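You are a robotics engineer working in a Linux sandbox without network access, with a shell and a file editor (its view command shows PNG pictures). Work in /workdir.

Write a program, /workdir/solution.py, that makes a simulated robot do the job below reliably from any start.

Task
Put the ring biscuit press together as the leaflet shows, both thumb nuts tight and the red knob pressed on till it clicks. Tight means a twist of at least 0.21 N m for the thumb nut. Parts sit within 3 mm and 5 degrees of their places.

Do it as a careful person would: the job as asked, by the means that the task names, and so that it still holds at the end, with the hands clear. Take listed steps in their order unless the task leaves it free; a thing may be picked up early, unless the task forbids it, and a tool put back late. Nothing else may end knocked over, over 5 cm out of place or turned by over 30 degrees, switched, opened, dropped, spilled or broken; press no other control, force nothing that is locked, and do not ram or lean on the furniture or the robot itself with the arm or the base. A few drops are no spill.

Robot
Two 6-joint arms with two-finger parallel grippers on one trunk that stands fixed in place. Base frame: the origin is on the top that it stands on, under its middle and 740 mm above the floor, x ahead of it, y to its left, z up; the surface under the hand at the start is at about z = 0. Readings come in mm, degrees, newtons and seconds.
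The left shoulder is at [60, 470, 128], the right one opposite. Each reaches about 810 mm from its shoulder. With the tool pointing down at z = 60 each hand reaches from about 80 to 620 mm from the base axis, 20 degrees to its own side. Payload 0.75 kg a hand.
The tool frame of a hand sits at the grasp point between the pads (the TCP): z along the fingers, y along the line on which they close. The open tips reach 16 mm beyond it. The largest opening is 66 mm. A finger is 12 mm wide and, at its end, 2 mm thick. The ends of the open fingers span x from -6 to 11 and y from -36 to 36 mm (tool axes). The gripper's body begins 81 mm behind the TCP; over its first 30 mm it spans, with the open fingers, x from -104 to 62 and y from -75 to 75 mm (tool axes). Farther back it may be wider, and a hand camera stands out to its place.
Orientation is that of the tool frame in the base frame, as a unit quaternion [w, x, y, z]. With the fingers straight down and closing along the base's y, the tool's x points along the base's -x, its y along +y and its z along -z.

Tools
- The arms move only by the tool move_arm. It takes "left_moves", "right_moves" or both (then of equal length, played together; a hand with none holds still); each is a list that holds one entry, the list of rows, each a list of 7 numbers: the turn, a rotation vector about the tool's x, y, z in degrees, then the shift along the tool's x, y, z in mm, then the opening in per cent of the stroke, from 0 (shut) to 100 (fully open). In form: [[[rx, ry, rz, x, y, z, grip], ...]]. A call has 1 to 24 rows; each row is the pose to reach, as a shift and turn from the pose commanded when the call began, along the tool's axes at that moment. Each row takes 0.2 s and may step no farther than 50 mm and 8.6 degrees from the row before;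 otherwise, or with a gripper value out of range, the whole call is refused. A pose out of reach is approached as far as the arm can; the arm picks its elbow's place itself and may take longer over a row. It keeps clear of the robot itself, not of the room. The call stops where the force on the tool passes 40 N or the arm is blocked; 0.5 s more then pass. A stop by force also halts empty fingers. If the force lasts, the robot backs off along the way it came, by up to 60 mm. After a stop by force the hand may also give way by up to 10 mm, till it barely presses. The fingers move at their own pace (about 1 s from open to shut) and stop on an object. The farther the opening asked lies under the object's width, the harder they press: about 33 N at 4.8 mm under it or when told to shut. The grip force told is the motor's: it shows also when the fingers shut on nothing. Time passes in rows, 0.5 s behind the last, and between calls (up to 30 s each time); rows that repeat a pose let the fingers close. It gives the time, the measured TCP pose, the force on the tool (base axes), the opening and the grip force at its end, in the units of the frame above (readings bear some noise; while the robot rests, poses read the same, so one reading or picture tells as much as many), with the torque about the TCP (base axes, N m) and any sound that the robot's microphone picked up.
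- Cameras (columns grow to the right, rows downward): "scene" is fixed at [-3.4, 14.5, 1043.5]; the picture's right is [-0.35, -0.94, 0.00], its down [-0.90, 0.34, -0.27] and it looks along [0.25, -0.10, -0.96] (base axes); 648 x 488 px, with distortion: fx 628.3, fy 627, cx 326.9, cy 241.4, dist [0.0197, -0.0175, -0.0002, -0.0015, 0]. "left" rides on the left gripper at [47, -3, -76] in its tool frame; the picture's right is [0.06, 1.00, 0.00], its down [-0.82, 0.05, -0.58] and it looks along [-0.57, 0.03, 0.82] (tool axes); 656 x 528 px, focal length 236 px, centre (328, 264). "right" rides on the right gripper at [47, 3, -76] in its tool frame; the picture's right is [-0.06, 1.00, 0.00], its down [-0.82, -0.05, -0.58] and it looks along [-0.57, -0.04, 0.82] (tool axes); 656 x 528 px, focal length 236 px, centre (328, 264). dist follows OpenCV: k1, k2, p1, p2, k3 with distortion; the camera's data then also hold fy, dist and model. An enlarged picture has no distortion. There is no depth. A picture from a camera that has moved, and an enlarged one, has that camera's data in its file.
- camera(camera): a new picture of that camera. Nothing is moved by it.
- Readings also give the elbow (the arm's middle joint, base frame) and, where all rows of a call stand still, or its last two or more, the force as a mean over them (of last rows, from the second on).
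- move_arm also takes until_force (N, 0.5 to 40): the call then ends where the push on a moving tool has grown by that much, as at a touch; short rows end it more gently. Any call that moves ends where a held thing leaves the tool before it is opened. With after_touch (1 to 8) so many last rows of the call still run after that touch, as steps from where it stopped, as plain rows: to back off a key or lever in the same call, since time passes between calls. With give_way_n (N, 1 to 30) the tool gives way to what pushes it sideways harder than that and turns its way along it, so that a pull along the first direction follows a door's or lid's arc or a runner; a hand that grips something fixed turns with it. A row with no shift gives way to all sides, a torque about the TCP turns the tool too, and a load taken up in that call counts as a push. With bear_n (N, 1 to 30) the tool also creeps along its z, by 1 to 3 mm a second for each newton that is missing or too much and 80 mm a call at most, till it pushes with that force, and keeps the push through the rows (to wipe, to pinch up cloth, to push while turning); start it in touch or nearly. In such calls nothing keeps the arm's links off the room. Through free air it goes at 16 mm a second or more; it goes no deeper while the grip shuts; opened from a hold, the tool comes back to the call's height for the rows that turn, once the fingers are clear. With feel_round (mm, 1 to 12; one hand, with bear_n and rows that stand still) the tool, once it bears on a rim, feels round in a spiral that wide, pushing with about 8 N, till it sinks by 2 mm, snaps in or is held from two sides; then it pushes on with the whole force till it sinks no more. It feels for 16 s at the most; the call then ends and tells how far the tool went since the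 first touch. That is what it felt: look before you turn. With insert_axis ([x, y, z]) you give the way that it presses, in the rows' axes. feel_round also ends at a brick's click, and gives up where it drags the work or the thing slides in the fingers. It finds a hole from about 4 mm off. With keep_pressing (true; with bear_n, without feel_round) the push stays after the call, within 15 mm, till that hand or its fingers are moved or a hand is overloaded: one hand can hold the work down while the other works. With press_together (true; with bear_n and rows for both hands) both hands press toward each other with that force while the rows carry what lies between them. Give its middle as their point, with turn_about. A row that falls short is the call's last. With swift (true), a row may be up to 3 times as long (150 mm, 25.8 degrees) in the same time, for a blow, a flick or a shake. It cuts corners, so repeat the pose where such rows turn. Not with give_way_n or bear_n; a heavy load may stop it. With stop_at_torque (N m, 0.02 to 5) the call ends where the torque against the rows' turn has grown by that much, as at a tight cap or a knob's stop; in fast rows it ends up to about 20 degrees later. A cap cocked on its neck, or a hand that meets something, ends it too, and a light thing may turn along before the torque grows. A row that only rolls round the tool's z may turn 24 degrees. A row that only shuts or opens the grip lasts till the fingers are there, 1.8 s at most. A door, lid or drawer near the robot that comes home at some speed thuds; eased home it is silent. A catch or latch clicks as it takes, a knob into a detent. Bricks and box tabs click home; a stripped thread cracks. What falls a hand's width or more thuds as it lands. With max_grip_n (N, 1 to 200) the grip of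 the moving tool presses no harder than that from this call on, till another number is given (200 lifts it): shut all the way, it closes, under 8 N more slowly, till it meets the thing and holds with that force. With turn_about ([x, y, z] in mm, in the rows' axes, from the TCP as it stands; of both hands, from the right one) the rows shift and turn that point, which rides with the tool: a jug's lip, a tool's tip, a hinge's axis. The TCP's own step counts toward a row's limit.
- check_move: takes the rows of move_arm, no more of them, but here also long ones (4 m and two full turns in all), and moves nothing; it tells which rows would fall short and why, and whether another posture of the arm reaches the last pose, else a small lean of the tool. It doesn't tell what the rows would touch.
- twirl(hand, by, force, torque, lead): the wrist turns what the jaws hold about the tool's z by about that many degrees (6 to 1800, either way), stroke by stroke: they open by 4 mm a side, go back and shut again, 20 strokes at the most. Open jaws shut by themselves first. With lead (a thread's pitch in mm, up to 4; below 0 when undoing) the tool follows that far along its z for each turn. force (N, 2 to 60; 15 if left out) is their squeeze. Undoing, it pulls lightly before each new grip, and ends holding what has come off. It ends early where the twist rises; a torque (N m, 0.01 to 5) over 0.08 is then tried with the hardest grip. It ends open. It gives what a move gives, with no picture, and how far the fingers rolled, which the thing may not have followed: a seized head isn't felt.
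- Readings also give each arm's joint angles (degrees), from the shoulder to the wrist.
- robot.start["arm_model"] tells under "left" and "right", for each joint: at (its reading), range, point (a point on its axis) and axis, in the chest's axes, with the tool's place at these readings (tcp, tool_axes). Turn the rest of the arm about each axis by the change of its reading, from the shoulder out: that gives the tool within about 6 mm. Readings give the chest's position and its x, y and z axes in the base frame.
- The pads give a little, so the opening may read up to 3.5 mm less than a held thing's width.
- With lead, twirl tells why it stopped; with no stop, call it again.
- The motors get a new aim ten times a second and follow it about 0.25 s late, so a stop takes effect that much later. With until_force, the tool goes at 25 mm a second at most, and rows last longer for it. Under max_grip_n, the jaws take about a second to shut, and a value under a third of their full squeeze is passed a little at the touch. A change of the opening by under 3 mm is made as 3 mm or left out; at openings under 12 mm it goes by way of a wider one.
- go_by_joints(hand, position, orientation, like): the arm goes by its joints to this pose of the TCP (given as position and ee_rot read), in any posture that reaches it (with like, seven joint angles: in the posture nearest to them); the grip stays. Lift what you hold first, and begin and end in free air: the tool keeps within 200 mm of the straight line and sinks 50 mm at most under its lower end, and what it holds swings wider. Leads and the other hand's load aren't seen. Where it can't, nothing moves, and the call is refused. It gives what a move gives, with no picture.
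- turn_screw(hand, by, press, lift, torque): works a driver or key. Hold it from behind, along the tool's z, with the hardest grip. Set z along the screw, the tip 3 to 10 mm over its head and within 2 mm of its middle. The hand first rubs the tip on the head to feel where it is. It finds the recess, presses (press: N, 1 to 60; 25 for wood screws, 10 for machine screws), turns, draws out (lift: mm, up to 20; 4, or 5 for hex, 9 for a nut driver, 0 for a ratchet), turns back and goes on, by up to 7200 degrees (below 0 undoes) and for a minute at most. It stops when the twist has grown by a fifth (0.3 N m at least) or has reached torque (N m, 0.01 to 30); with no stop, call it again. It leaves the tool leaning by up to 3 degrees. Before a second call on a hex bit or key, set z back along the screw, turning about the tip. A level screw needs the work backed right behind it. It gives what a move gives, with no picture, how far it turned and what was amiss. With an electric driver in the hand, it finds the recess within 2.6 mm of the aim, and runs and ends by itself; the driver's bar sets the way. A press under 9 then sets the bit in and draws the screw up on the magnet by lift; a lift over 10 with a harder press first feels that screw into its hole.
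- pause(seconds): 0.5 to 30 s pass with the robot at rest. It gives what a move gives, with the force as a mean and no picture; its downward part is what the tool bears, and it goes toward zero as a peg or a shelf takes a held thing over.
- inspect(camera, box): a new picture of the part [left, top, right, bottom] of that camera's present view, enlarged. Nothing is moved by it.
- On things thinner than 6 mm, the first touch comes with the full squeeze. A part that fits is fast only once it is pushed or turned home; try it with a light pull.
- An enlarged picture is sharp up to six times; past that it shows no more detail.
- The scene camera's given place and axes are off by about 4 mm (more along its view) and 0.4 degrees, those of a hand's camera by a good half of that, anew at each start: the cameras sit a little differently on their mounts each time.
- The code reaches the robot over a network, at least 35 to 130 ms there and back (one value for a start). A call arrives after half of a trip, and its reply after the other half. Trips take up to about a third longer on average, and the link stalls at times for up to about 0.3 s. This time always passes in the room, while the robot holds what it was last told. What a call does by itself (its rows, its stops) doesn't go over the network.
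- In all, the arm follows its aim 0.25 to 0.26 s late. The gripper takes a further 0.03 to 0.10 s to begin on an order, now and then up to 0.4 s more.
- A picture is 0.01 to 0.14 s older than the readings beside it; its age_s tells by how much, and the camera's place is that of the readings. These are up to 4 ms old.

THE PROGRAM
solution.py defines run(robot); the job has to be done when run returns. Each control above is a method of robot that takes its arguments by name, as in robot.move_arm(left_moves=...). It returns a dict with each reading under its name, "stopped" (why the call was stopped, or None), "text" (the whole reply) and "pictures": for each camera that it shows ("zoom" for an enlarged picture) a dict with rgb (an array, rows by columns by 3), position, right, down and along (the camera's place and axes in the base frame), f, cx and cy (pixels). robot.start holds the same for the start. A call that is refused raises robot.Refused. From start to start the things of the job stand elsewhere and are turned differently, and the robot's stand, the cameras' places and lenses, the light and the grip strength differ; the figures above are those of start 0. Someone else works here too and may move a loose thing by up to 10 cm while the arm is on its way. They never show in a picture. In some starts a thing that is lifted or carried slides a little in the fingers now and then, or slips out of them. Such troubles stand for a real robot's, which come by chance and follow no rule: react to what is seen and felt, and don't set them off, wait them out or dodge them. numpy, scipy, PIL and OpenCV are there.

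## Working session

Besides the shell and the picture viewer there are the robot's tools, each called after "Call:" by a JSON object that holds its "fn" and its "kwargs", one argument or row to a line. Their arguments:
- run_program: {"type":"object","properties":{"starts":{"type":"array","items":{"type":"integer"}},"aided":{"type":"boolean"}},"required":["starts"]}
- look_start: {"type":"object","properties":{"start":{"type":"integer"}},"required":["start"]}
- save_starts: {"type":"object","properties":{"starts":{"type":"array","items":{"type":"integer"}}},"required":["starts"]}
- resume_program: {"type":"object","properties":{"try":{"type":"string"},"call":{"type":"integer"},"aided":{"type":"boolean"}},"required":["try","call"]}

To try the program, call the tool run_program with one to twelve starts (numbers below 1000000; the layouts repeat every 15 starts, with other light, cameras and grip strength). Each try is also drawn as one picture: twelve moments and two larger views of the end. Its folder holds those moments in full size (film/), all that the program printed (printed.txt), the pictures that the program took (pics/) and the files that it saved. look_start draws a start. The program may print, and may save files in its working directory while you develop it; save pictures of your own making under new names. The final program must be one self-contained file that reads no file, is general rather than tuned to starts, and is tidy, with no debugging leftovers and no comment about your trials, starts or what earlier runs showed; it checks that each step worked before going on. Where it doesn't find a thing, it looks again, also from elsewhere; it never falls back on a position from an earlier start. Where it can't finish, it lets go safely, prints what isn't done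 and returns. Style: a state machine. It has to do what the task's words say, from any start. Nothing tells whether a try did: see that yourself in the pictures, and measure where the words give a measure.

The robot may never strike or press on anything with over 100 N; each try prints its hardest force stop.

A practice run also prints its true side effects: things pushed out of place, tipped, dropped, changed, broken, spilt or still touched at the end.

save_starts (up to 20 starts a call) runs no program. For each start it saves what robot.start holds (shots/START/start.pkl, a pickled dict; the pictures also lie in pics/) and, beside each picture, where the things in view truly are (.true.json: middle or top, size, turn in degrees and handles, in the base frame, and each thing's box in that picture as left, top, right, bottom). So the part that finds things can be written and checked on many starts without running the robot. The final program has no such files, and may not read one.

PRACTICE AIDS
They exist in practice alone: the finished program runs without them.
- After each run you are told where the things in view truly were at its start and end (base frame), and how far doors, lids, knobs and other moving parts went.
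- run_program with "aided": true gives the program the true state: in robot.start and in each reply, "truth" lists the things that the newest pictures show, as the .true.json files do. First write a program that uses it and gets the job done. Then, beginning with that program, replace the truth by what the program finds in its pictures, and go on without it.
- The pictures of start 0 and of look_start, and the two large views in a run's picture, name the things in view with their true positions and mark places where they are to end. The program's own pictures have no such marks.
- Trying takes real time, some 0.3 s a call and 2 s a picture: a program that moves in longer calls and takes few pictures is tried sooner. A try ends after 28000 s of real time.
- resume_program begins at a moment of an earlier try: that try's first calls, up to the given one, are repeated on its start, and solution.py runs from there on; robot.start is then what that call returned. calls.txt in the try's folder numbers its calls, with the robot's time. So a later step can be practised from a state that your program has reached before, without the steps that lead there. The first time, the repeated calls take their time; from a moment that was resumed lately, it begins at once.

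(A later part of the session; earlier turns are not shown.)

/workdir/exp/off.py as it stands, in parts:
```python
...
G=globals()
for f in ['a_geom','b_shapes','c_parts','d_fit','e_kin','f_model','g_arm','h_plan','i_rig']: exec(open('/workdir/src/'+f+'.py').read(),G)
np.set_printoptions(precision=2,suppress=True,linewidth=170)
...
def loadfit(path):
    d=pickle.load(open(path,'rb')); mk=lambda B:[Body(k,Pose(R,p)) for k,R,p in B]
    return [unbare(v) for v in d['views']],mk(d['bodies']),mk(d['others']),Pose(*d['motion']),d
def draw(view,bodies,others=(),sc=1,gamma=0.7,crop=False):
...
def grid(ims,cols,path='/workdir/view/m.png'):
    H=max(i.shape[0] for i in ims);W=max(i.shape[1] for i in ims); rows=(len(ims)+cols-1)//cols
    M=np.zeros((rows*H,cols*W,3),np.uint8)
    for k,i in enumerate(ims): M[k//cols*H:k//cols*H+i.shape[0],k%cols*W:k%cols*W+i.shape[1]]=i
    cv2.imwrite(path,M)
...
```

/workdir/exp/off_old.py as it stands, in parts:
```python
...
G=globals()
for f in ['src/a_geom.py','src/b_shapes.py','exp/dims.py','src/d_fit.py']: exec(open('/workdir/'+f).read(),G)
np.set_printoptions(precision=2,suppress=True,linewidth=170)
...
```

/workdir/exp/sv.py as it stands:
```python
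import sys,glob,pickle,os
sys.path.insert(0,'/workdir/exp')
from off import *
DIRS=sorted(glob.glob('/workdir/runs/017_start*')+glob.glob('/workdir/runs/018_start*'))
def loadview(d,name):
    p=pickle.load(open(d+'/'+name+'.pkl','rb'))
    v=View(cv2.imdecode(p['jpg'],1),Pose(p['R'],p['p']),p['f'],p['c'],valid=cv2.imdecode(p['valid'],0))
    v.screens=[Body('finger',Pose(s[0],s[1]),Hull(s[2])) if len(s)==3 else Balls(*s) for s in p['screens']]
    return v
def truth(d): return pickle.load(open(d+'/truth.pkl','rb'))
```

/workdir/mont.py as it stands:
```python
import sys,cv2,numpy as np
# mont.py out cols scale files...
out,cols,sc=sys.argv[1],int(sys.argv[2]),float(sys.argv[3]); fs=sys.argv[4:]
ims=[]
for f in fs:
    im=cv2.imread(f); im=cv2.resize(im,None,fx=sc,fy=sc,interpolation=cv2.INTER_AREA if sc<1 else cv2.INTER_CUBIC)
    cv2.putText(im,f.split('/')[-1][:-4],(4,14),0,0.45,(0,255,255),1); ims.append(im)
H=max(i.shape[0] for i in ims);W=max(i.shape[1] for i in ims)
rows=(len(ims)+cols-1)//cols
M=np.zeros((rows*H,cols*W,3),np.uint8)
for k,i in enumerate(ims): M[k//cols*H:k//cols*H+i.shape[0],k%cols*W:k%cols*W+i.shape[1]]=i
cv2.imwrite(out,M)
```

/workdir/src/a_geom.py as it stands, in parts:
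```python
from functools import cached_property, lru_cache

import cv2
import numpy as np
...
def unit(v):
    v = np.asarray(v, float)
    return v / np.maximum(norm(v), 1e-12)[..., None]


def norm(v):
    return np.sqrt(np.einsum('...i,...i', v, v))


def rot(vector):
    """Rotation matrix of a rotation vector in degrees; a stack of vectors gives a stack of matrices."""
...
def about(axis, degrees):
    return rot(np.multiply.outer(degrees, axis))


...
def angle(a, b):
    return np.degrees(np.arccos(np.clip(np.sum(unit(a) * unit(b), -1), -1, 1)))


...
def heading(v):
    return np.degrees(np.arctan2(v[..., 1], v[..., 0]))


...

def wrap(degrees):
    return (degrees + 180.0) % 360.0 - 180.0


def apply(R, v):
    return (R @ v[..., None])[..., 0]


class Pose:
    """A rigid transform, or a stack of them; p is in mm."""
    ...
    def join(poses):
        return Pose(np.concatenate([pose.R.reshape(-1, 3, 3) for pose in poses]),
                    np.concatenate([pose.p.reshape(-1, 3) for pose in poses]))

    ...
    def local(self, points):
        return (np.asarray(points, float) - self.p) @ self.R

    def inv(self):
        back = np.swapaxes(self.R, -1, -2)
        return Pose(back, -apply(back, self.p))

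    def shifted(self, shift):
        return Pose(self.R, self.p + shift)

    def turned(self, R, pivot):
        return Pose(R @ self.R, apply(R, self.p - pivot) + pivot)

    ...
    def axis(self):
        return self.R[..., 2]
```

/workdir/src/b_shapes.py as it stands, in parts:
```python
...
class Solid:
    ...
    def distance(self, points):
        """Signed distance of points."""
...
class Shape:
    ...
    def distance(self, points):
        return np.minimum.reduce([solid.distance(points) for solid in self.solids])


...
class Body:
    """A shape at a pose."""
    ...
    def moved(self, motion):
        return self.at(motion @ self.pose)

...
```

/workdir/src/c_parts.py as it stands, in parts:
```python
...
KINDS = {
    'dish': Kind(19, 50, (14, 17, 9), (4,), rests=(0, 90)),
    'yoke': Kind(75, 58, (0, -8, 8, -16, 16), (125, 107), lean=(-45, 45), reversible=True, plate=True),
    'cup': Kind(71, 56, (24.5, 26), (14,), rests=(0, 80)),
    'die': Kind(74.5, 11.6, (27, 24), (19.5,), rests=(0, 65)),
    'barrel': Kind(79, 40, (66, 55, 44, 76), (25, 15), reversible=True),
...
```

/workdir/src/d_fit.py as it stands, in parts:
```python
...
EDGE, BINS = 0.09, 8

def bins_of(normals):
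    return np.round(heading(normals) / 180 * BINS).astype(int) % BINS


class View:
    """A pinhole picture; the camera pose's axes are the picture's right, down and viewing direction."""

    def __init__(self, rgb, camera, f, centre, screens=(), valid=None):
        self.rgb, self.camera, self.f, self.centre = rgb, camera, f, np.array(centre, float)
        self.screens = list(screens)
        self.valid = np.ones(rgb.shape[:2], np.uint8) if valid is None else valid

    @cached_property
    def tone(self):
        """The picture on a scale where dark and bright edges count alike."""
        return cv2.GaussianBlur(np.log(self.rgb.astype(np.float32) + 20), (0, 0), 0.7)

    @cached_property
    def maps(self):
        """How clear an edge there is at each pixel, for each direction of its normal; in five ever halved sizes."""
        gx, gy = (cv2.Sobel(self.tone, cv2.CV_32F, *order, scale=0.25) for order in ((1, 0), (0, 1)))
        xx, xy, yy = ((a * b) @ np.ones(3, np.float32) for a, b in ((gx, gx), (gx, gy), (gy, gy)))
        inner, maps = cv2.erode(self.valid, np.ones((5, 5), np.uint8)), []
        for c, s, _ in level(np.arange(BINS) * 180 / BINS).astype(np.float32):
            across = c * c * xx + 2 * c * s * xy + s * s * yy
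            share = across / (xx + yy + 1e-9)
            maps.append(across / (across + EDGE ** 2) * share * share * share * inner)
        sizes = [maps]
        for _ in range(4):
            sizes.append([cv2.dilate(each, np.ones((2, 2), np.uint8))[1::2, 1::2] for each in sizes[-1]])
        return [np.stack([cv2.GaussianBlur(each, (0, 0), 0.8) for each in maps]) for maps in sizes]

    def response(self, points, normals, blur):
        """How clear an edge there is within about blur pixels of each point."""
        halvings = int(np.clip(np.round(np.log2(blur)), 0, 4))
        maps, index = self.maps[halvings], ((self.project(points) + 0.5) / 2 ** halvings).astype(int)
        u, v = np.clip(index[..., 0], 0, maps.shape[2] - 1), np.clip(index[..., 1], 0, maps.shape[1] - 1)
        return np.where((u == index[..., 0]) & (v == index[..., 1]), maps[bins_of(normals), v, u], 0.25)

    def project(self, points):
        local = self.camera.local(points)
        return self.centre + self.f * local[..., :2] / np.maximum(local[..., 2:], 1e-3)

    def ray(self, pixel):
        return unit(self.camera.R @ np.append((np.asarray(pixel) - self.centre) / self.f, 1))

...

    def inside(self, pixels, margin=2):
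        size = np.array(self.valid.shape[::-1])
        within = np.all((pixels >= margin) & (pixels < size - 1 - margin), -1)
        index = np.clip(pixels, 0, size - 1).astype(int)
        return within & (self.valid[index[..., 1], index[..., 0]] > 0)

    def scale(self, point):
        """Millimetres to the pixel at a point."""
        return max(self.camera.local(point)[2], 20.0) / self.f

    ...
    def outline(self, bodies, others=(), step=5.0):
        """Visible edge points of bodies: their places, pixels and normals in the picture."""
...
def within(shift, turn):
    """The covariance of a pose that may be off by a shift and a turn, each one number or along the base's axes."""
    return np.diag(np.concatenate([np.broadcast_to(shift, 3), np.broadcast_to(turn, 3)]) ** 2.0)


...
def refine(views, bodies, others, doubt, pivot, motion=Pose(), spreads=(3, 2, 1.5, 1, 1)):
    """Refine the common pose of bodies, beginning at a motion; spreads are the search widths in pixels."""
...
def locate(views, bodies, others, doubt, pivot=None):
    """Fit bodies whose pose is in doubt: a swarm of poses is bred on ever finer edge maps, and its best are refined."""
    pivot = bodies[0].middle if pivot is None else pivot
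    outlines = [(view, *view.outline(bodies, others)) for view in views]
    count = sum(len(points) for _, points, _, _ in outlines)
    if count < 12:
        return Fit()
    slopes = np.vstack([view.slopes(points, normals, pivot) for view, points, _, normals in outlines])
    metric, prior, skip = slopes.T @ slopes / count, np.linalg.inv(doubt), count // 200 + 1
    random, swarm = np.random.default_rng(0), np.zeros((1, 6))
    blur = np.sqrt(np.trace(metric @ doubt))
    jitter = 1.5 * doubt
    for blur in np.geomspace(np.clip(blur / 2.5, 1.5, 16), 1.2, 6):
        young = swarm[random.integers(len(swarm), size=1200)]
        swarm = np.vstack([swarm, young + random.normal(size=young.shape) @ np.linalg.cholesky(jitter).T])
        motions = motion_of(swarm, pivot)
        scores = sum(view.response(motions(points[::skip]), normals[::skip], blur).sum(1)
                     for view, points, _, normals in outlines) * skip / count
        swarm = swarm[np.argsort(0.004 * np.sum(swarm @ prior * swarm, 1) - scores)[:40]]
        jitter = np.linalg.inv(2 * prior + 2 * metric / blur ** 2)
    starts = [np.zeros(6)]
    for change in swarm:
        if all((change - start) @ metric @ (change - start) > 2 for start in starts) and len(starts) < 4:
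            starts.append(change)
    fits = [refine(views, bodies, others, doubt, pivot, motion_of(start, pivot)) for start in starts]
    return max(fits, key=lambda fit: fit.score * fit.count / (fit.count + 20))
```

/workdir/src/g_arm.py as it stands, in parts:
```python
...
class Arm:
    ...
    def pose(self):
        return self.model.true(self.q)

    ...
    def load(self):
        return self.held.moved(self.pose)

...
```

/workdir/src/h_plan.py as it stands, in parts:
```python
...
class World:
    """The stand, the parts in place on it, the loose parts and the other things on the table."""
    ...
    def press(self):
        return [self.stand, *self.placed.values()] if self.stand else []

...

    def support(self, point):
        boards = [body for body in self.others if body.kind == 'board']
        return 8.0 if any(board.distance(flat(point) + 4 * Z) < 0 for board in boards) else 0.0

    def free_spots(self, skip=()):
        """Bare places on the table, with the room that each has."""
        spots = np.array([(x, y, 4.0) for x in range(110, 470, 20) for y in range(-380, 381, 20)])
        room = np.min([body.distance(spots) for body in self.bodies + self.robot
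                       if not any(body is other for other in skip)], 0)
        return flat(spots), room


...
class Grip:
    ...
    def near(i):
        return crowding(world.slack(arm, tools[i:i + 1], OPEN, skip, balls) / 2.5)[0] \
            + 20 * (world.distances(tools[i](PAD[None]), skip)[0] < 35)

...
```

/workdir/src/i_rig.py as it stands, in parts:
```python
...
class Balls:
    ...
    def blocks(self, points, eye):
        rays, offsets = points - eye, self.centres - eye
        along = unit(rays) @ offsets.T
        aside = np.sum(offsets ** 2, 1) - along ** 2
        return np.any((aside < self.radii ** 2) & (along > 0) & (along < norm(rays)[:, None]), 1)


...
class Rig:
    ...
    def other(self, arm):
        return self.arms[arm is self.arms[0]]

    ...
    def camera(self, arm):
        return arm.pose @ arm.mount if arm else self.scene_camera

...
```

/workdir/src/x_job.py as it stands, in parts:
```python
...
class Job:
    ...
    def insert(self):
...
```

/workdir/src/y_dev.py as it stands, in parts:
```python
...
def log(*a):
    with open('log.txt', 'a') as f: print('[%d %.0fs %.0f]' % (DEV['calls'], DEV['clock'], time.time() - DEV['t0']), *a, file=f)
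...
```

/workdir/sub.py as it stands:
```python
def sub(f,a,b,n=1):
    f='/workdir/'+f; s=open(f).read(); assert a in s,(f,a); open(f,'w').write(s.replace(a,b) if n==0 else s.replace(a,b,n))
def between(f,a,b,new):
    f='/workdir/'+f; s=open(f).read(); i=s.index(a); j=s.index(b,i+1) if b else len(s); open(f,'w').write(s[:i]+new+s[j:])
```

View /workdir/view/m.png

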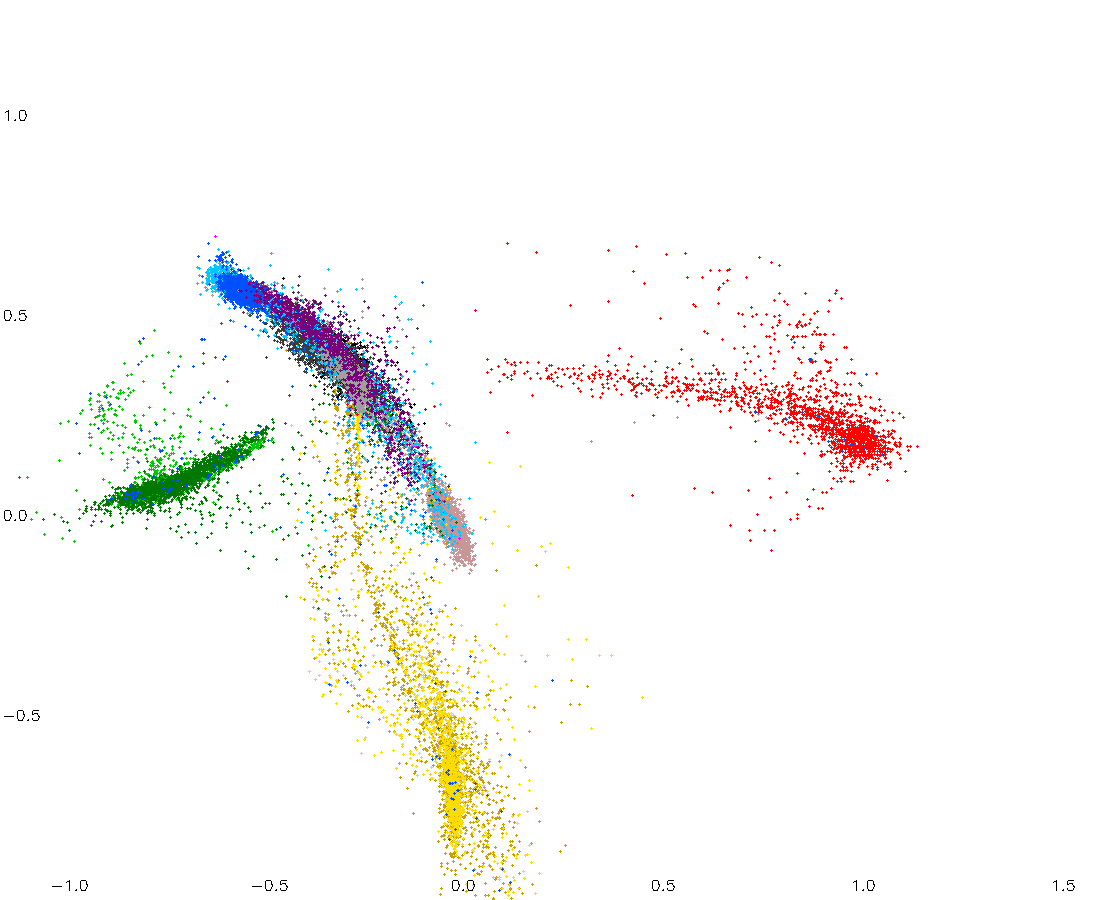

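```bash
cd /workdir; python - <<'E'
from sub import *
sub('src/a_geom.py','def wrap(degrees):','''def ramp(values, low, high):
    return np.clip((values - low) / (high - low), 0, 1)


def wrap(degrees):''')
between('src/d_fit.py','    def response(self','    def project(self','''    @cached_property
    def paints(self):
        """How well each pixel fits each of the colours that things have."""
        red, green, blue = cv2.split(np.log(cv2.GaussianBlur(self.rgb, (0, 0), 1.0) + np.float32(8)))
        warm, cool = red - green, blue - green
        tint = np.hypot(warm - 0.02, cool + 0.06)
        return {'green': ramp(-warm - cool, 0.3, 0.45) * ramp(-warm, 0.08, 0.18), 'red': ramp(warm, 0.5, 0.7),
                'brass': ramp(cool, -0.54, -0.68) * ramp(np.abs(warm - 0.2), 0.45, 0.35),
                'blue': ramp(cool - warm, 0.2, 0.35) * ramp(cool, -0.05, 0.05), 'steel': ramp(tint, 0.33, 0.23),
                'white': ramp(tint, 0.24, 0.14) * ramp(green, 4.15, 4.45),
                'black': ramp(tint, 0.35, 0.22) * ramp(green, 4.4, 4.1)}

    def paint(self, name, pixels):
        index = np.clip(pixels + 0.5, 0, np.array(self.valid.shape[::-1]) - 1).astype(int)
        return np.where(self.inside(pixels, 0), self.paints[name][index[..., 1], index[..., 0]], 0.3)

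    def response(self, pixels, normals, blur):
        """How clear an edge there is within about blur pixels of each point."""
        halvings = int(np.clip(np.round(np.log2(blur)), 0, 4))
        maps, index = self.maps[halvings], ((pixels + 0.5) / 2 ** halvings).astype(int)
        u, v = np.clip(index[..., 0], 0, maps.shape[2] - 1), np.clip(index[..., 1], 0, maps.shape[1] - 1)
        return np.where((u == index[..., 0]) & (v == index[..., 1]), maps[bins_of(normals), v, u], 0.25)

''')
between('src/d_fit.py','    def ray(self','    def inside(self','''    def rays(self, pixels):
        return np.column_stack([(pixels - self.centre) / self.f, np.ones(len(pixels))]) @ self.camera.R.T

    def hidden(self, points, bodies):
        """Which points lie behind one of the bodies or the arms."""
        return np.logical_or.reduce([body.blocks(points, self.camera.p) for body in [*bodies, *self.screens]]
                                    + [~self.inside(self.project(points))])

''')
sub('src/d_fit.py','view.response(motions(points[::skip]), normals[::skip], blur)','view.response(view.project(motions(points[::skip])), normals[::skip], blur)')
E
cat > src/d_find.py <<'E'
E
rm src/d_find.py
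cat > src/d_search.py <<'E'
# ---------------------------------------------------------------- finding things

PAINTS = {'stand': 'green', 'leaflet': 'white', 'board': 'blue', 'knob': 'red', 'cup': 'brass', 'yoke': 'white',
          'bridge': 'green', 'dish': 'white', 'plunger': 'white', 'sleeve': 'black', 'die': 'black', 'nut': 'brass',
          'barrel': 'steel'}
PAINTED_UP_TO = {'stand': 19, 'plunger': 15}
TABLE_LOW, TABLE_HIGH = np.array([-60.0, -600.0]), np.array([760.0, 640.0])


def evenly(rows, count):
    return rows[np.linspace(0, len(rows) - 1, count).astype(int)]


class Sketch:
    """The points by which a thing is known: within its coloured part, on its edges and just outside its outline."""

    def __init__(self, kind):
        self.kind, self.body = kind, Body(kind, Pose())
        self.turned = kind in KINDS and not KINDS[kind].plate
        shape, self.top = self.body.shape, PAINTED_UP_TO.get(kind, np.inf)
        points = np.random.default_rng(0).uniform(shape.low, shape.high, (20000, 3))
        self.inner = points[(shape.distance(points) < -0.6) & (points[:, 2] < self.top)][:28]
        rims = np.vstack([shape.edges(eye, self.body.radius / 4)[0] for eye in 900 * unit([[1, 1, 1], [-1, -1, -1]])])
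        self.rims = rims[ConvexHull(rims).vertices]

    @lru_cache(None)
    def seen_from(self, polar, azimuth):
        """Edge points, points a step along the edge from them, and points outside."""
        shape = self.body.shape
        eye = self.body.centre + about(Z, azimuth) @ about(Y, polar) @ Z * max(400, 3 * self.body.radius)
        points, tangents, outs = shape.edges(eye, self.body.radius / 20)
        shown = evenly(np.flatnonzero(~shape.blocks(points + 0.25 * outs, eye - points)), 56)
        outer = (points + outs * (3 + self.body.radius / 25))[points[:, 2] <= self.top]
        outer = outer[~shape.blocks(np.tile(eye, (len(outer), 1)), 2 * (outer - eye))]
        return np.vstack([points[shown], points[shown] + 0.1 * tangents[shown], evenly(outer, 24)])

    def filled(self, view, poses):
        return view.paint(PAINTS[self.kind], view.project(poses(self.inner))).mean(1)

    def likeness(self, view, poses, blur):
        """How well each pose fits a picture, with blur mm of leeway at the edges."""
        eyes = poses.inv()(view.camera.p) - self.body.centre
        azimuths = heading(eyes)
        if self.turned:
            poses, azimuths = poses @ Pose(about(Z, azimuths)), 0 * azimuths
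        step = 6 if self.turned else 15
        keys, index = np.unique((angle(eyes, Z) // step) * 1000 + (azimuths + 7.5) % 360 // 15, return_inverse=True)
        points = np.stack([self.seen_from((key // 1000 + 0.5) * step, key % 1000 * 15) for key in keys])[index]
        pixels = view.project(points @ np.swapaxes(poses.R, 1, 2) + poses.p[:, None])
        along = pixels[:, 56:112] - pixels[:, :56]
        edges = view.response(pixels[:, :56], along[..., ::-1] * [-1, 1], blur / view.scale(np.median(poses.p, 0)))
        colour = self.filled(view, poses) - 0.7 * view.paint(PAINTS[self.kind], pixels[:, 112:]).mean(1)
        return edges.mean(1) + colour * (0.2 if self.kind == 'barrel' else 0.5)

    def rotations(self, random, count):
        """Ways in which the thing may stand or lie."""
        tilts = np.zeros(count)
        if self.turned:
            tilts = random.choice([0, 180, 90, 0], count, p=[0.3, 0.1, 0.15, 0.45])
            tilts = np.where(random.random(count) < 0.5, tilts, random.uniform(0, 125, count))
        roll = random.choice([0, 0, 0, 90], count) * (self.kind == 'bridge')
        return about(Z, random.uniform(0, 360, count)) @ about(Y, tilts) @ about(X, roll)

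    def rested(self, poses, ground, lifts):
        """The poses raised or lowered till the thing lies on the ground."""
        rims = poses(self.rims)
        return poses.shifted(np.outer((ground(rims) - rims[..., 2]).max(1) + lifts, Z))


sketch_of = lru_cache(None)(Sketch)


class Find:
    """A thing as found in a picture: quality tells how well it fits, shown what share of its edges is in sight."""

    def __init__(self, view, body, others, fit):
        self.body, self.fit, self.view = body, fit, view
        sketch = sketch_of(body.kind)
        inner = body.pose(sketch.inner)
        inner = inner[~view.hidden(inner, others)]
        self.colour = view.paint(PAINTS[body.kind], view.project(inner)).sum() / max(len(inner), 6)
        eye, spacing = body.pose.local(view.camera.p), max(5 * view.scale(body.middle), 0.5)
        points, _, outs = body.shape.edges(eye, spacing)
        self.shown = fit.count / max(np.sum(~body.shape.blocks(points + 0.25 * outs, eye - points)), 1)
        painted = ramp(self.colour, -0.3, 0.25) if body.kind == 'barrel' else ramp(self.colour, 0.1, 0.7)
        self.quality = fit.score * painted * ramp(self.shown, 0.1, 0.6) ** 0.5


def seeds_of(view, kind, others, near, reach, random):
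    """Lines of sight to pixels of a thing's colour, where no known body explains them."""
    rows, columns = np.nonzero(view.paints[PAINTS[kind]][::2, ::2] * view.valid[::2, ::2] > 0.5)
    pixels = 2.0 * np.column_stack([columns, rows])[random.permutation(len(rows))[:30000]]
    rays = view.rays(pixels)
    rays /= np.maximum(-rays[:, 2:], 1e-3)
    points = view.camera.p + rays * (view.camera.p[2] - (20 if near is None else near[2]))
    keep = np.all((points[:, :2] > TABLE_LOW) & (points[:, :2] < TABLE_HIGH), 1)
    if near is not None:
        keep &= norm(np.cross(unit(rays), near - view.camera.p)) < reach + Body(kind, Pose()).radius
    rays, points = rays[keep][:6000], points[keep][:6000]
    lifted = points - rays * (60 if kind == 'barrel' else 0) * (random.random((len(rays), 1)) < 0.5)
    return rays[~view.hidden(lifted, others)]


def find(view, kind, others, ground, near=None, reach=np.inf, guess=None, floors=(0,)):
    """Search a picture for a thing that rests on the ground, or so much above it, within reach of a point.
    A swarm of poses is sown on pixels of its colour and bred; the best are refined. Gives the best Find, or None."""
    sketch, random = sketch_of(kind), np.random.default_rng(0)
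    rays, centre, count = seeds_of(view, kind, others, near, reach, random), sketch.body.centre, 24000
    if len(rays) < 5:
        return None
    rays, R = rays[random.integers(len(rays), size=count)], sketch.rotations(random, count)
    marks, lifts = apply(R, sketch.inner[random.integers(len(sketch.inner), size=count)]), random.choice(floors, count)
    heights = lifts - (R[:, 2] @ sketch.rims.T).min(1) + marks[:, 2] + 4
    swarm = Pose(R, view.camera.p + rays * (view.camera.p[2] - heights)[:, None] - marks)
    best = np.argsort(-sketch.filled(view, swarm) + 0.3 * random.random(count))[:count // 3]
    swarm, lifts = swarm[best], lifts[best]
    for blur in np.geomspace(3 + sketch.body.radius / 15, max(1.0, 1.4 * view.scale(np.median(swarm.p, 0))), 7):
        swarm = sketch.rested(swarm, ground, lifts)
        middles = swarm(centre)
        scores = sketch.likeness(view, swarm, blur) - (0 if near is None else norm(middles - near) > reach)
        order = np.argsort(-scores)[:1500]
        cells = np.round(np.hstack([middles[order] / (10 + sketch.body.radius / 3), 2 * swarm.axis[order]]))
        best = order[np.sort(np.unique(cells, axis=0, return_index=True)[1])[:40]]
        elders, parents = swarm[best], best[(len(best) * random.random(1800) ** 2).astype(int)]
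        sizes = blur * random.choice([0.4, 1, 2], (len(parents), 1))
        turns = random.normal(size=(len(parents), 3)) * np.degrees(sizes / sketch.body.radius)
        turns[:, :2] *= (random.random((len(parents), 1)) < 0.6) * (1 if sketch.turned else 0.3 * (kind in KINDS))
        young = swarm[parents].turned(rot(turns), middles[parents]).shifted(random.normal(size=turns.shape) * sizes * 0.6)
        swarm, lifts = Pose.join([elders, young]), lifts[np.concatenate([best, parents])]
    bodies = [Body(kind, elders[i]) for i in range(len(elders))]
    bodies = [body for body in bodies if not any(clash(body, other) for other in others)][:5]
    finds = []
    for body in bodies + ([] if guess is None else [Body(kind, guess)]):
        fit = refine([view], [body], others, within((4, 4, 2), 5 if kind in KINDS else (0.4, 0.4, 3)), body.middle)
        finds.append(Find(view, body.moved(fit.motion), others, fit))
    return max(finds, key=lambda each: each.quality, default=None)


def clash(body, other):
    """Whether one body lies deep in another."""
    if norm(body.middle - other.middle) > body.radius + other.radius or other.kind == 'board':
        return False
    return np.mean(other.distance(body.pose(sketch_of(body.kind).inner)) < 0.5) > 0.2


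E
python - <<'E'
from sub import *
between('src/h_plan.py','    def support(self','    def free_spots','''    def ground(self, points):
        """The height of the table, a board or the stand's base under each point."""
        heights = np.zeros(points.shape[:-1])
        for body in self.press[:1] + [body for body in self.others if body.kind == 'board']:
            base = body.shape.solids[0]
            over = np.abs((points[..., :2] - body.pose.p[:2]) @ body.pose.R[:2, :2]) < base.size - 3
            heights[over[..., 0] & over[..., 1]] = round(base.high + 0.5)
        return heights

''')
sub('exp/off.py',"'d_fit',","'d_fit','d_search',")
E
cat > exp/det.py <<'E'
import sys; sys.path.insert(0,'/workdir/exp')
from sv import *
ORDER=['stand','leaflet','board','board','knob','cup','yoke','bridge','dish','plunger','sleeve','sleeve','die','nut','nut','barrel']
name=sys.argv[1]; sel=sys.argv[2:]; ims=[]
for d in DIRS:
    if sel and d[-2:] not in sel: continue
    v=loadview(d,name); T=truth(d); w=World(); t0=time.process_time(); out=[]
    if name!='scene':
        w=pickle.load(open('/tmp/world%s.pkl'%d[-2:],'rb')); w.loose=[]
    for k in ORDER[0 if name=='scene' else 4:]:
        f=find(v,k,w.bodies+w.robot,w.ground if k in KINDS else lambda p:0*p[...,2])
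        vis=[t for t in T.get(k,[]) if not v.hidden(np.array([t['centre']]),w.robot)[0]]
        if f is None: out.append('%s:none%s'%(k,'!!' if vis else '')); continue
        t=min(T.get(k,[]),key=lambda t:norm(t['centre']-f.body.middle),default=None)
        e=norm((t['centre']-f.body.middle)[:2]) if t else -1; tl=angle(f.body.pose.axis,Z); tt=t.get('tilt',0) if t else 0
        if k in KINDS and KINDS[k].reversible: tl=min(tl,180-tl); tt=min(tt,180-tt)
        ok=e<22 and abs(tl-tt)<15
        if not ok or f.quality<0.5 or sel: out.append('%s%s q%.2f s%.2f c%.2f v%.2f e%.0f t%.0f/%.0f%s'%('' if ok else 'X-',k,f.quality,f.fit.score,f.colour,f.shown,e,tl,tt,'' if vis else ' hid'))
        if f.quality>0.33:
            if k=='stand': w.stand=f.body
            else: (w.loose if k in KINDS else w.others).append(f.body)
    print(d[-2:],'%.0fs'%(time.process_time()-t0),' | '.join(out),flush=True)
    if name=='scene': pickle.dump(w,open('/tmp/world%s.pkl'%d[-2:],'wb'))
    im=v.rgb[:,:,::-1].copy()
    for b in w.bodies:
        for u in v.outline([b],[o for o in w.bodies if o is not b],4)[1]: cv2.circle(im,(int(u[0]),int(u[1])),2,(255,0,255),-1)
    cv2.imwrite('/tmp/det_%s_%s.jpg'%(name,d[-2:]),im)
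E
export OMP_NUM_THREADS=1 OPENBLAS_NUM_THREADS=1; time python exp/det.py scene 16
```

```text
16 34s stand q0.76 s0.76 c0.93 v1.00 e7 t0/0 | leaflet q0.51 s0.51 c0.89 v0.67 e-1 t0/0 hid | board q0.67 s0.67 c0.82 v1.00 e8 t0/0 | board q0.59 s0.59 c0.87 v1.00 e6 t0/0 | X-knob q0.67 s0.67 c0.95 v1.00 e4 t41/0 | cup q0.71 s0.71 c1.00 v1.00 e8 t1/0 | yoke q0.69 s0.69 c1.00 v1.00 e9 t3/8 | bridge q0.90 s0.90 c1.00 v1.00 e8 t1/0 | X-dish q0.80 s0.80 c1.00 v1.02 e7 t166/0 | plunger q0.75 s0.75 c1.00 v0.74 e6 t57/56 | sleeve q0.94 s0.94 c0.99 v1.00 e8 t1/0 | sleeve q0.94 s0.94 c0.99 v1.00 e8 t1/0 | die q0.79 s0.79 c1.00 v1.00 e7 t4/0 | nut q0.88 s0.88 c1.00 v1.00 e7 t2/0 | nut q0.88 s0.88 c0.99 v1.00 e7 t2/0 | X-barrel q0.63 s0.63 c1.00 v0.72 e205 t12/0
real	0m36.233s
user	0m34.297s
sys	0m1.403s
```

```bash
cd /workdir; export OMP_NUM_THREADS=1 OPENBLAS_NUM_THREADS=1; python -m cProfile -o /tmp/p.prof exp/det.py scene 16 >/dev/null; python - <<'E'
import pstats,io
s=io.StringIO(); pstats.Stats('/tmp/p.prof',stream=s).sort_stats('cumtime').print_stats(32); print('\n'.join(l[:110] for l in s.getvalue().split('\n')[8:44]))
E
python mont.py view/m.png 1 0.8 /tmp/det_scene_16.jpg
```

```text
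    389/1    0.085    0.000   37.359   37.359 {built-in method builtins.exec}
        1    0.017    0.017   37.359   37.359 exp/det.py:1(<module>)
       16    0.369    0.023   35.459    2.216 <string>:104(find)
      112    2.960    0.026   18.313    0.164 <string>:40(likeness)
      128    0.010    0.000    6.246    0.049 <string>:37(filled)
     1685    3.440    0.002    6.126    0.004 <string>:61(project)
       80    0.215    0.003    6.061    0.076 <string>:163(refine)
      320    1.056    0.003    5.068    0.016 <string>:50(paint)
      416    0.437    0.001    4.390    0.011 <string>:96(outline)
      979    1.581    0.002    3.847    0.004 <string>:107(edges)
     1253    1.524    0.001    3.630    0.003 <string>:73(inside)
      540    0.145    0.000    3.250    0.006 <string>:26(seen_from)
      112    0.739    0.007    2.985    0.027 <string>:54(response)
     5612    2.764    0.000    2.770    0.000 <string>:105(local)
     8576    0.629    0.000    2.587    0.000 <string>:189(blocks)
      112    0.067    0.001    2.428    0.022 <string>:64(rested)
    23304    1.805    0.000    1.955    0.000 <string>:101(__call__)
    51204    1.854    0.000    1.854    0.000 {method 'reduce' of 'numpy.ufunc' objects}
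       84    1.816    0.022    1.832    0.022 <string>:65(ground)
    10497    0.024    0.000    1.748    0.000 {method 'clip' of 'numpy.ndarray' objects}
    471/1    0.008    0.000    1.493    1.493 <frozen importlib._bootstrap>:1349(_find_and_load)
    470/1    0.006    0.000    1.493    1.493 <frozen importlib._bootstrap>:1304(_find_and_load_unlocked)
    450/1    0.005    0.000    1.492    1.492 <frozen importlib._bootstrap>:911(_load_unlocked)
    365/1    0.003    0.000    1.492    1.492 <frozen importlib._bootstrap_external>:1017(exec_module)
   1108/3    0.009    0.000    1.492    0.497 <frozen importlib._bootstrap>:480(_call_with_frames_removed)
        1    0.000    0.000    1.491    1.491 /workdir/exp/sv.py:1(<module>)
        1    0.001    0.001    1.468    1.468 /workdir/exp/off.py:1(<module>)
     2383    0.038    0.000    1.399    0.001 <string>:138(blocks)
     6820    0.249    0.000    1.314    0.000 <string>:34(blocks)
```

View /workdir/view/m.png

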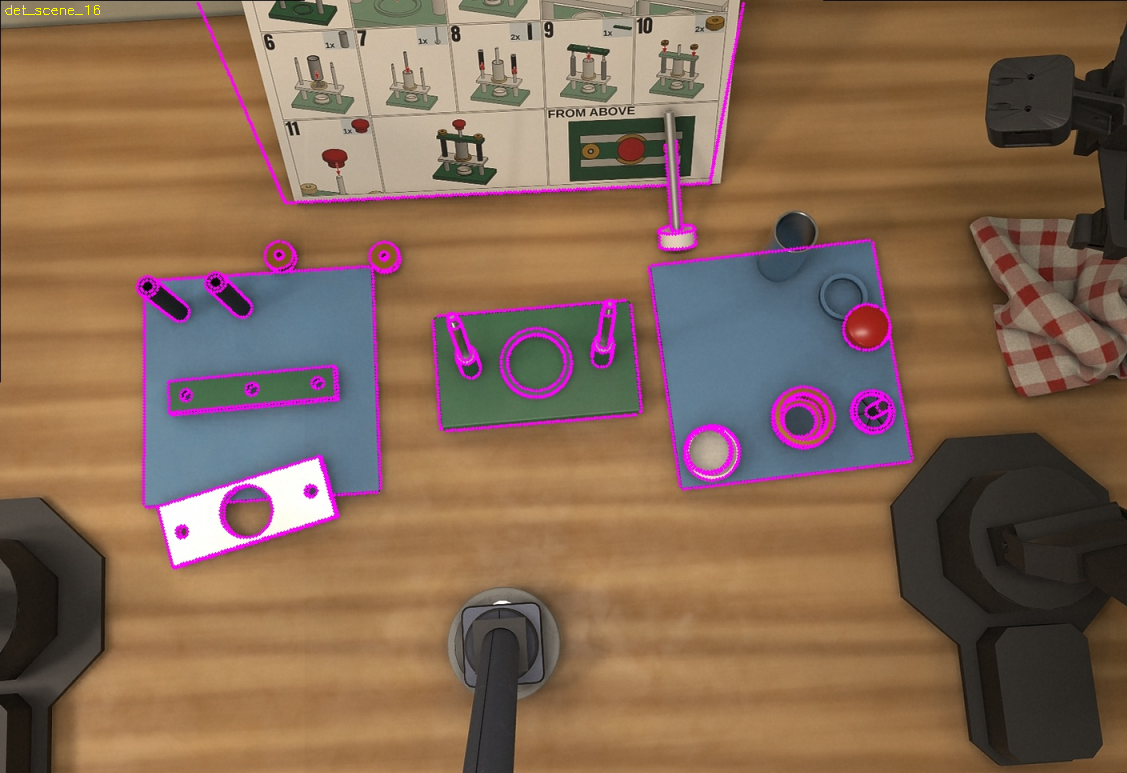

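```bash
cd /workdir; python - <<'E'
from sub import *
between('src/d_fit.py','    def paint(self','    def project(self','''    def cast(self, poses, points):
        """Columns and rows of the same points at each of many poses."""
        lens = np.array([[self.f, 0, self.centre[0]], [0, self.f, self.centre[1]], [0, 0, 1]]) @ self.camera.R.T
        maps = lens @ np.concatenate([poses.R, (poses.p - self.camera.p)[..., None]], -1)
        ends = np.column_stack([points, np.ones(len(points))]).T
        u, v, depth = (maps.reshape(-1, 4).astype(np.float32) @ ends.astype(np.float32)).reshape(
            len(poses), 3, -1).swapaxes(0, 1)
        depth = np.maximum(depth, 1)
        return u / depth, v / depth

    def paint(self, name, u, v):
        return cv2.remap(self.paints[name], u, v, cv2.INTER_NEAREST, borderValue=0.3)

    def response(self, u, v, bins, blur):
        """How clear an edge there is within about blur pixels of each point, for a bin of its normal's direction."""
        halvings = int(np.clip(np.round(np.log2(blur)), 0, 4))
        maps = self.maps[halvings]
        u, v = (u + 0.5) / 2 ** halvings - 0.5, (v + 0.5) / 2 ** halvings - 0.5
        u[(v < 0) | (v > maps.shape[1] - 1)] = -9
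        v += bins * maps.shape[1]
        return cv2.remap(maps.reshape(-1, maps.shape[2]), u, v, cv2.INTER_NEAREST, borderValue=0.25)

''')
sub('src/d_fit.py','view.response(view.project(motions(points[::skip])), normals[::skip], blur)','view.response(*view.cast(motions, points[::skip]), bins_of(*normals[::skip].T), blur)')
sub('src/d_fit.py','''def bins_of(normals):
    return np.round(heading(normals) / 180 * BINS).astype(int) % BINS''','''def bins_of(across, down):
    return np.round(np.arctan2(down, across) * (BINS / np.pi)) % BINS''')
between('src/d_search.py','    @lru_cache(None)\n    def seen_from','    def rested','''    @lru_cache(None)
    def seen_from(self, polar, azimuth):
        """Edge points, points a step along the edge from them and points outside; and the edges' length in radii."""
        shape = self.body.shape
        eye = self.body.centre + about(Z, azimuth) @ about(Y, polar) @ Z * max(400, 3 * self.body.radius)
        points, tangents, outs = shape.edges(eye, self.body.radius / 20)
        shown = np.flatnonzero(~shape.blocks(points + 0.25 * outs, eye - points))
        outer = (points + outs * (3 + self.body.radius / 25))[points[:, 2] <= self.top]
        outer = outer[~shape.blocks(np.tile(eye, (len(outer), 1)), 2 * (outer - eye))]
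        chosen = evenly(shown, 64)
        return np.vstack([points[chosen], (points + 0.3 * tangents)[chosen], evenly(outer, 24)]), len(shown) / 20

    def filled(self, view, poses):
        return view.paint(PAINTS[self.kind], *view.cast(poses, self.inner)).mean(1)

    def likeness(self, view, poses, blur):
        """How well each pose fits a picture, with blur mm of leeway at the edges."""
        eyes = poses.inv()(view.camera.p) - self.body.centre
        azimuths, step = heading(eyes), 6 if self.turned else 15
        if self.turned:
            poses, azimuths = poses @ Pose(about(Z, azimuths)), 0 * azimuths
        keys = angle(eyes, Z) // step * 1000 + (azimuths + 7.5) % 360 // 15
        u, v = np.zeros((2, len(poses), 152), np.float32)
        lengths = np.zeros(len(poses))
        for key in np.unique(keys):
            alike = keys == key
            points, lengths[alike] = self.seen_from((key // 1000 + 0.5) * step, key % 1000 * 15)
            u[alike], v[alike] = view.cast(poses[alike], points)
        bins = bins_of(v[:, :64] - v[:, 64:128], u[:, 64:128] - u[:, :64])
        edges = view.response(u[:, :64], v[:, :64], bins, blur / view.scale(np.median(poses.p, 0))).mean(1)
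        colour = self.filled(view, poses) - 0.7 * view.paint(PAINTS[self.kind], u[:, 128:], v[:, 128:]).mean(1)
        return (edges - 0.15) * np.sqrt(lengths / 10) + colour * (0.1 if self.kind == 'barrel' else 0.5)

    def rotations(self, random, count):
        """Ways in which the thing may stand or lie. The leaflet faces the robot."""
        tilts, span = np.zeros(count), 50 if self.kind == 'leaflet' else 180
        if self.turned:
            tilts = random.choice([0, 180, 90], count, p=[0.7, 0.1, 0.2])
            tilts = np.where(random.random(count) < 0.5, tilts, random.uniform(0, 125, count))
        roll = random.choice([0, 0, 0, 90], count) * (self.kind == 'bridge')
        return about(Z, random.uniform(-span, span, count)) @ about(Y, tilts) @ about(X, roll)

''')
between('src/d_search.py','class Find:','def seeds_of','''class Find:
    """A thing as found in a picture. quality tells how well it fits; gain also counts how much it explains,
    and how likely it is to lie so."""

    def __init__(self, view, body, others, fit):
        self.body, self.fit = body, fit
        inner = sketch_of(body.kind).inner
        seen = ~view.hidden(body.pose(inner), others)
        paint = view.paint(PAINTS[body.kind], *view.cast(Pose.join([body.pose]), inner))[0]
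        self.colour = paint[seen].sum() / max(seen.sum(), 6)
        eye, spacing = body.pose.local(view.camera.p), max(5 * view.scale(body.middle), 0.5)
        points, _, outs = body.shape.edges(eye, spacing)
        self.shown = fit.count / max(np.sum(~body.shape.blocks(points + 0.25 * outs, eye - points)), 1)
        painted = ramp(self.colour, -0.6, 0.2) if body.kind == 'barrel' else ramp(self.colour, 0.1, 0.7)
        self.quality = fit.score * painted * ramp(self.shown, 0.1, 0.6) ** 0.5
        self.gain = (self.quality - 0.25) * (fit.count * spacing) ** 0.7 * (1 + 0.15 * (body.pose.axis[2] > 0.99))


''')
sub('src/d_search.py',"""    bodies = [Body(kind, elders[i]) for i in range(len(elders))]
    bodies = [body for body in bodies if not any(clash(body, other) for other in others)][:5]
    finds = []
    for body in bodies + ([] if guess is None else [Body(kind, guess)]):
        fit = refine([view], [body], others, within((4, 4, 2), 5 if kind in KINDS else (0.4, 0.4, 3)), body.middle)
        finds.append(Find(view, body.moved(fit.motion), others, fit))
    return max(finds, key=lambda each: each.quality, default=None)
""","""    bodies = (Body(kind, elders[i]) for i in range(len(elders)))
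    bodies = list(islice((body for body in bodies if not any(clash(body, other) for other in others)), 5))
    doubt, finds = within((4, 4, 2), 5 if kind in KINDS else (0.4, 0.4, 3)), []
    for body in bodies + ([] if guess is None else [Body(kind, guess)]):
        fit = refine([view], [body], others, doubt, body.middle, spreads=(2.5, 1.5, 1))
        finds.append(Find(view, body.moved(fit.motion), others, fit))
    return max(finds, key=lambda each: each.gain, default=None)
""")
sub('src/d_search.py',"""        cells = np.round(np.hstack([middles[order] / (10 + sketch.body.radius / 3), 2 * swarm.axis[order]]))
        best = order[np.sort(np.unique(cells, axis=0, return_index=True)[1])[:40]]
""","""        best = leaders(order, middles / (8 + sketch.body.radius / 3), swarm.axis / 0.4)
""")
sub('src/d_search.py',"def find(view","""def leaders(order, places, axes):
    \"\"\"The first few in an order that differ in place or axis, at most four for one place.\"\"\"
    chosen, crowd = [], np.zeros(len(places))
    while len(order) and len(chosen) < 36:
        chosen.append(order[0])
        near = norm(places[order] - places[order[0]]) < 1
        crowd[order[near]] += 1
        order = order[~(near & (norm(axes[order] - axes[order[0]]) < 1)) & (crowd[order] < 4)]
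    return np.array(chosen)


def find(view""")
sub('src/d_search.py',"order = np.argsort(-scores)[:1500]","order = np.argsort(-scores)[:3000]")
sub('src/a_geom.py',"from functools import cached_property, lru_cache\n","from functools import cached_property, lru_cache\nfrom itertools import islice\n")
sub('src/d_search.py',"        self.rims = rims[ConvexHull(rims).vertices]","        rims = rims[ConvexHull(rims).vertices]\n        self.rims = rims[np.unique(np.argmax(rims @ unit(np.random.default_rng(0).normal(size=(90, 3))).T, 0))]")
sub('src/d_search.py',"""        rims = poses(self.rims)
        return poses.shifted(np.outer((ground(rims) - rims[..., 2]).max(1) + lifts, Z))""","""        rims = (poses.R.reshape(-1, 3) @ self.rims.T).reshape(len(poses), 3, -1) + poses.p[..., None]
        return poses.shifted(np.outer((ground(rims[:, 0], rims[:, 1]) - rims[:, 2]).max(1) + lifts, Z))""")
between('src/h_plan.py','    def ground(self','    def free_spots','''    def ground(self, x, y):
        """The height of the table, a board or the stand's base at each place."""
        heights = np.zeros(TABLE_HIGH[::-1] - TABLE_LOW[::-1], np.float32)
        for body in [body for body in self.others if body.kind == 'board'] + self.press[:1]:
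            base = body.shape.solids[0]
            outline = body.pose(np.array([(1, 1, 0), (1, -1, 0), (-1, -1, 0), (-1, 1, 0)]) * [*base.size - 3, 0])
            cv2.fillConvexPoly(heights, np.int32(outline[:, :2] - TABLE_LOW), round(base.high + 0.5))
        return cv2.remap(heights, np.float32(x - TABLE_LOW[0]), np.float32(y - TABLE_LOW[1]), cv2.INTER_NEAREST)

''')
sub('src/d_search.py',"np.array([-60.0, -600.0]), np.array([760.0, 640.0])","np.array([-60, -600]), np.array([760, 640])")
sub('exp/det.py',"lambda p:0*p[...,2]","lambda x,y:0*x")
E
export OMP_NUM_THREADS=1 OPENBLAS_NUM_THREADS=1; (python exp/det.py scene 15 16 17 18 19 20 > /tmp/a.txt &  python exp/det.py scene 21 23 24 25 26 28 > /tmp/b.txt; wait); cat > exp/short.py <<'E'
import sys,re
for l in sys.stdin:
    p=l.strip().split(' | '); h=p[0].split(' ',2); p[0]=h[2]
    print(h[0],h[1],' | '.join(x for x in p if x.startswith('X-') and 'hid' not in x or '!!' in x or (m:=re.search(r' q([\d.]+)',x)) and (float(m[1])<0.48)!=x.startswith('X-') or x.startswith('X-') and float(m[1])>0.33))
E
cat /tmp/a.txt /tmp/b.txt | python exp/short.py
```

```text
15 18s leaflet q0.42 s0.42 c0.92 v0.62 e-1 t0/0 hid | X-board q0.76 s0.76 c0.71 v0.98 e23 t0/0 | X-knob q0.39 s0.39 c0.71 v1.00 e293 t127/0 hid | X-plunger q0.48 s0.48 c0.99 v1.00 e226 t58/84 | X-die q0.71 s0.71 c1.00 v1.24 e180 t103/0 hid | X-barrel q0.46 s0.46 c0.81 v0.96 e308 t54/0 hid
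16 14s board q0.44 s0.44 c0.89 v1.00 e6 t0/0 | X-knob q0.43 s0.43 c0.96 v0.99 e6 t136/0 | X-nut q0.48 s0.48 c1.00 v1.00 e9 t170/0 | X-barrel q0.58 s0.58 c1.00 v0.81 e206 t12/0
17 14s X-nut q0.60 s0.60 c0.98 v1.00 e10 t16/0 | X-nut q0.51 s0.51 c1.00 v1.00 e8 t179/0 | X-barrel q0.46 s0.46 c1.00 v0.79 e508 t11/0
18 14s X-nut q0.48 s0.48 c1.00 v1.00 e5 t141/0 | X-nut q0.50 s0.50 c0.91 v0.89 e3 t101/11 | X-barrel q0.43 s0.43 c0.85 v1.00 e292 t77/90
19 14s X-knob q0.46 s0.46 c0.96 v0.98 e9 t73/19 | X-nut q0.47 s0.47 c0.89 v0.95 e4 t130/38 | X-nut q0.49 s0.49 c0.82 v0.89 e8 t84/46 | X-barrel q0.52 s0.52 c0.86 v1.00 e110 t49/88
20 14s X-die q0.79 s0.79 c0.75 v1.01 e6 t16/0 | X-nut q0.49 s0.49 c0.96 v1.00 e5 t177/0 | X-barrel q0.52 s0.52 c0.71 v1.00 e309 t80/0
21 18s board q0.27 s0.31 c0.63 v0.68 e12 t0/0 | X-knob q0.51 s0.51 c0.96 v1.00 e7 t40/0 | X-plunger q0.56 s0.56 c1.00 v0.91 e45 t1/0 | X-sleeve q0.93 s0.93 c0.89 v1.00 e22 t1/0 | X-die q0.70 s0.70 c0.98 v0.94 e397 t73/0 | X-nut q0.33 s0.33 c0.97 v0.80 e430 t25/0 | X-nut q0.33 s0.33 c0.97 v0.80 e430 t25/0 | X-barrel q0.53 s0.53 c0.84 v1.00 e347 t19/0
23 16s X-knob q0.64 s0.64 c0.84 v1.00 e8 t51/0 | X-nut q0.55 s0.55 c0.94 v0.97 e7 t120/37 | X-barrel q0.47 s0.47 c0.65 v0.95 e421 t33/0
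24 14s board q0.46 s0.46 c0.93 v1.00 e17 t0/0 | board q0.46 s0.46 c0.89 v1.00 e15 t0/0 | X-knob q0.55 s0.55 c0.99 v1.00 e19 t21/0 | X-nut q0.48 s0.48 c0.92 v1.00 e18 t126/44 | X-barrel q0.45 s0.45 c0.79 v1.00 e324 t85/90
25 14s X-knob q0.43 s0.43 c0.82 v0.99 e12 t158/0 | X-sleeve q0.76 s0.76 c0.98 v1.00 e634 t30/0 | X-barrel q0.46 s0.46 c0.91 v1.00 e339 t36/0
26 14s X-leaflet q0.39 s0.39 c0.96 v0.62 e384 t0/0 | X-yoke q0.44 s0.44 c0.96 v1.00 e623 t2/0 hid | X-sleeve q0.58 s0.58 c1.00 v0.93 e641 t44/0 | X-nut q0.53 s0.53 c0.77 v0.97 e526 t71/41 | X-barrel q0.51 s0.51 c0.99 v0.99 e182 t52/0
28 13s X-leaflet q0.29 s0.29 c0.94 v0.82 e30 t0/0 | X-knob q0.51 s0.51 c0.89 v1.00 e12 t35/0 | X-nut q0.44 s0.44 c0.96 v1.00 e9 t167/0 | X-barrel q0.61 s0.61 c0.99 v1.00 e264 t49/52
```

```bash
cd /workdir; sed -n 31,48p exp/off.py; ls runs/012_start7/f*_{nut,knob}.pkl; python - <<'E'
import sys; sys.path.insert(0,'/workdir/exp')
from sv import *
ims=[cv2.imread(f) for f in ('runs/016_start7/w002.jpg','runs/016_start7/w003.jpg')]
for f in sorted(glob.glob('runs/012_start7/f*_align_nut.pkl'))[:1]+sorted(glob.glob('runs/012_start7/f*_align_knob.pkl'))[:1]:
    V,B,O,m,d=loadfit(f)
    for v in V: ims.append(draw(v,[B[0].moved(m)],O,crop=520))
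grid([cv2.resize(i,None,fx=.8,fy=.8) if i.shape[0]>500 else i for i in ims],3)
print([t for d in DIRS[4:6] for t in truth(d)['leaflet']])
E
```

```text
def fitdims(obs,make,D,keys,spreads=(3,2,1.5,1,1,1),step=4,doubt=within(5,3)):
    """obs: list of [view, pose, others]; poses free per obs; make(D)->shape"""
    for spread in spreads:
        H=np.eye(len(keys))*0.3; g=np.zeros(len(keys)); S=make(D); alt=[make({**D,k:D[k]+0.02}) for k in keys]; sc=[]
        for o in obs:
            v,pose,oth=o; b=Body('x',pose,S)
            f=refine([v],[b],oth,doubt,b.middle,spreads=(spread,spread)); b=b.moved(f.motion); o[1]=b.pose; sc.append(f.score)
            P,uv,n=v.outline([b],oth,step); off,cl=v.match(uv,n,spread)
            Jp=v.slopes(P,n,b.middle); Jd=np.zeros((len(P),len(keys)))
            for i,S2 in enumerate(alt):
                P2=v.outline([Body('x',b.pose,S2)],oth,step)[0]
                dd,ix=cKDTree(P2).query(P); Jd[:,i]=np.where(dd<0.1,np.sum((P2[ix]-P)*Jp[:,:3],1)/0.02,0)
            w=cl/(1+(off/(0.6*spread))**2)**2
            A=(Jp.T*w)@Jp+np.linalg.inv(doubt); B=(Jp.T*w)@Jd; Ai=np.linalg.inv(A)
            H+=(Jd.T*w)@Jd-B.T@Ai@B; g+=Jd.T@(w*off)-B.T@Ai@(Jp.T@(w*off))
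        dx=np.linalg.solve(H,g)
        for k,x in zip(keys,dx): D[k]+=float(np.clip(1.3*x,-1.5,1.5))
    print({k:(round(D[k],2),round(float(s),2)) for k,s in zip(keys,np.sqrt(np.diag(np.linalg.inv(H))))},'scores',np.array(sc))
runs/012_start7/f054_reach_nut.pkl
runs/012_start7/f055_check_hold_nut.pkl
runs/012_start7/f056_align_nut.pkl
runs/012_start7/f058_align_nut.pkl
runs/012_start7/f060_verify_nut.pkl
runs/012_start7/f061_reach_nut.pkl
runs/012_start7/f062_check_hold_nut.pkl
runs/012_start7/f063_align_nut.pkl
runs/012_start7/f065_verify_nut.pkl
runs/012_start7/f066_reach_knob.pkl
runs/012_start7/f067_check_hold_knob.pkl
runs/012_start7/f068_align_knob.pkl
runs/012_start7/f070_verify_knob.pkl
[{'name': 'press leaflet', 'centre': [528.0, 6.0, 133.0], 'size': [420.0, 193.0, 265.0], 'yaw': -90.0, 'tilt': 0, 'foot_top_z': [0.0, 265.0]}, {'name': 'press leaflet', 'centre': [581.0, 89.0, 133.0], 'size': [420.0, 193.0, 265.0], 'yaw': -89.0, 'tilt': 0, 'foot_top_z': [0.0, 265.0]}]
```

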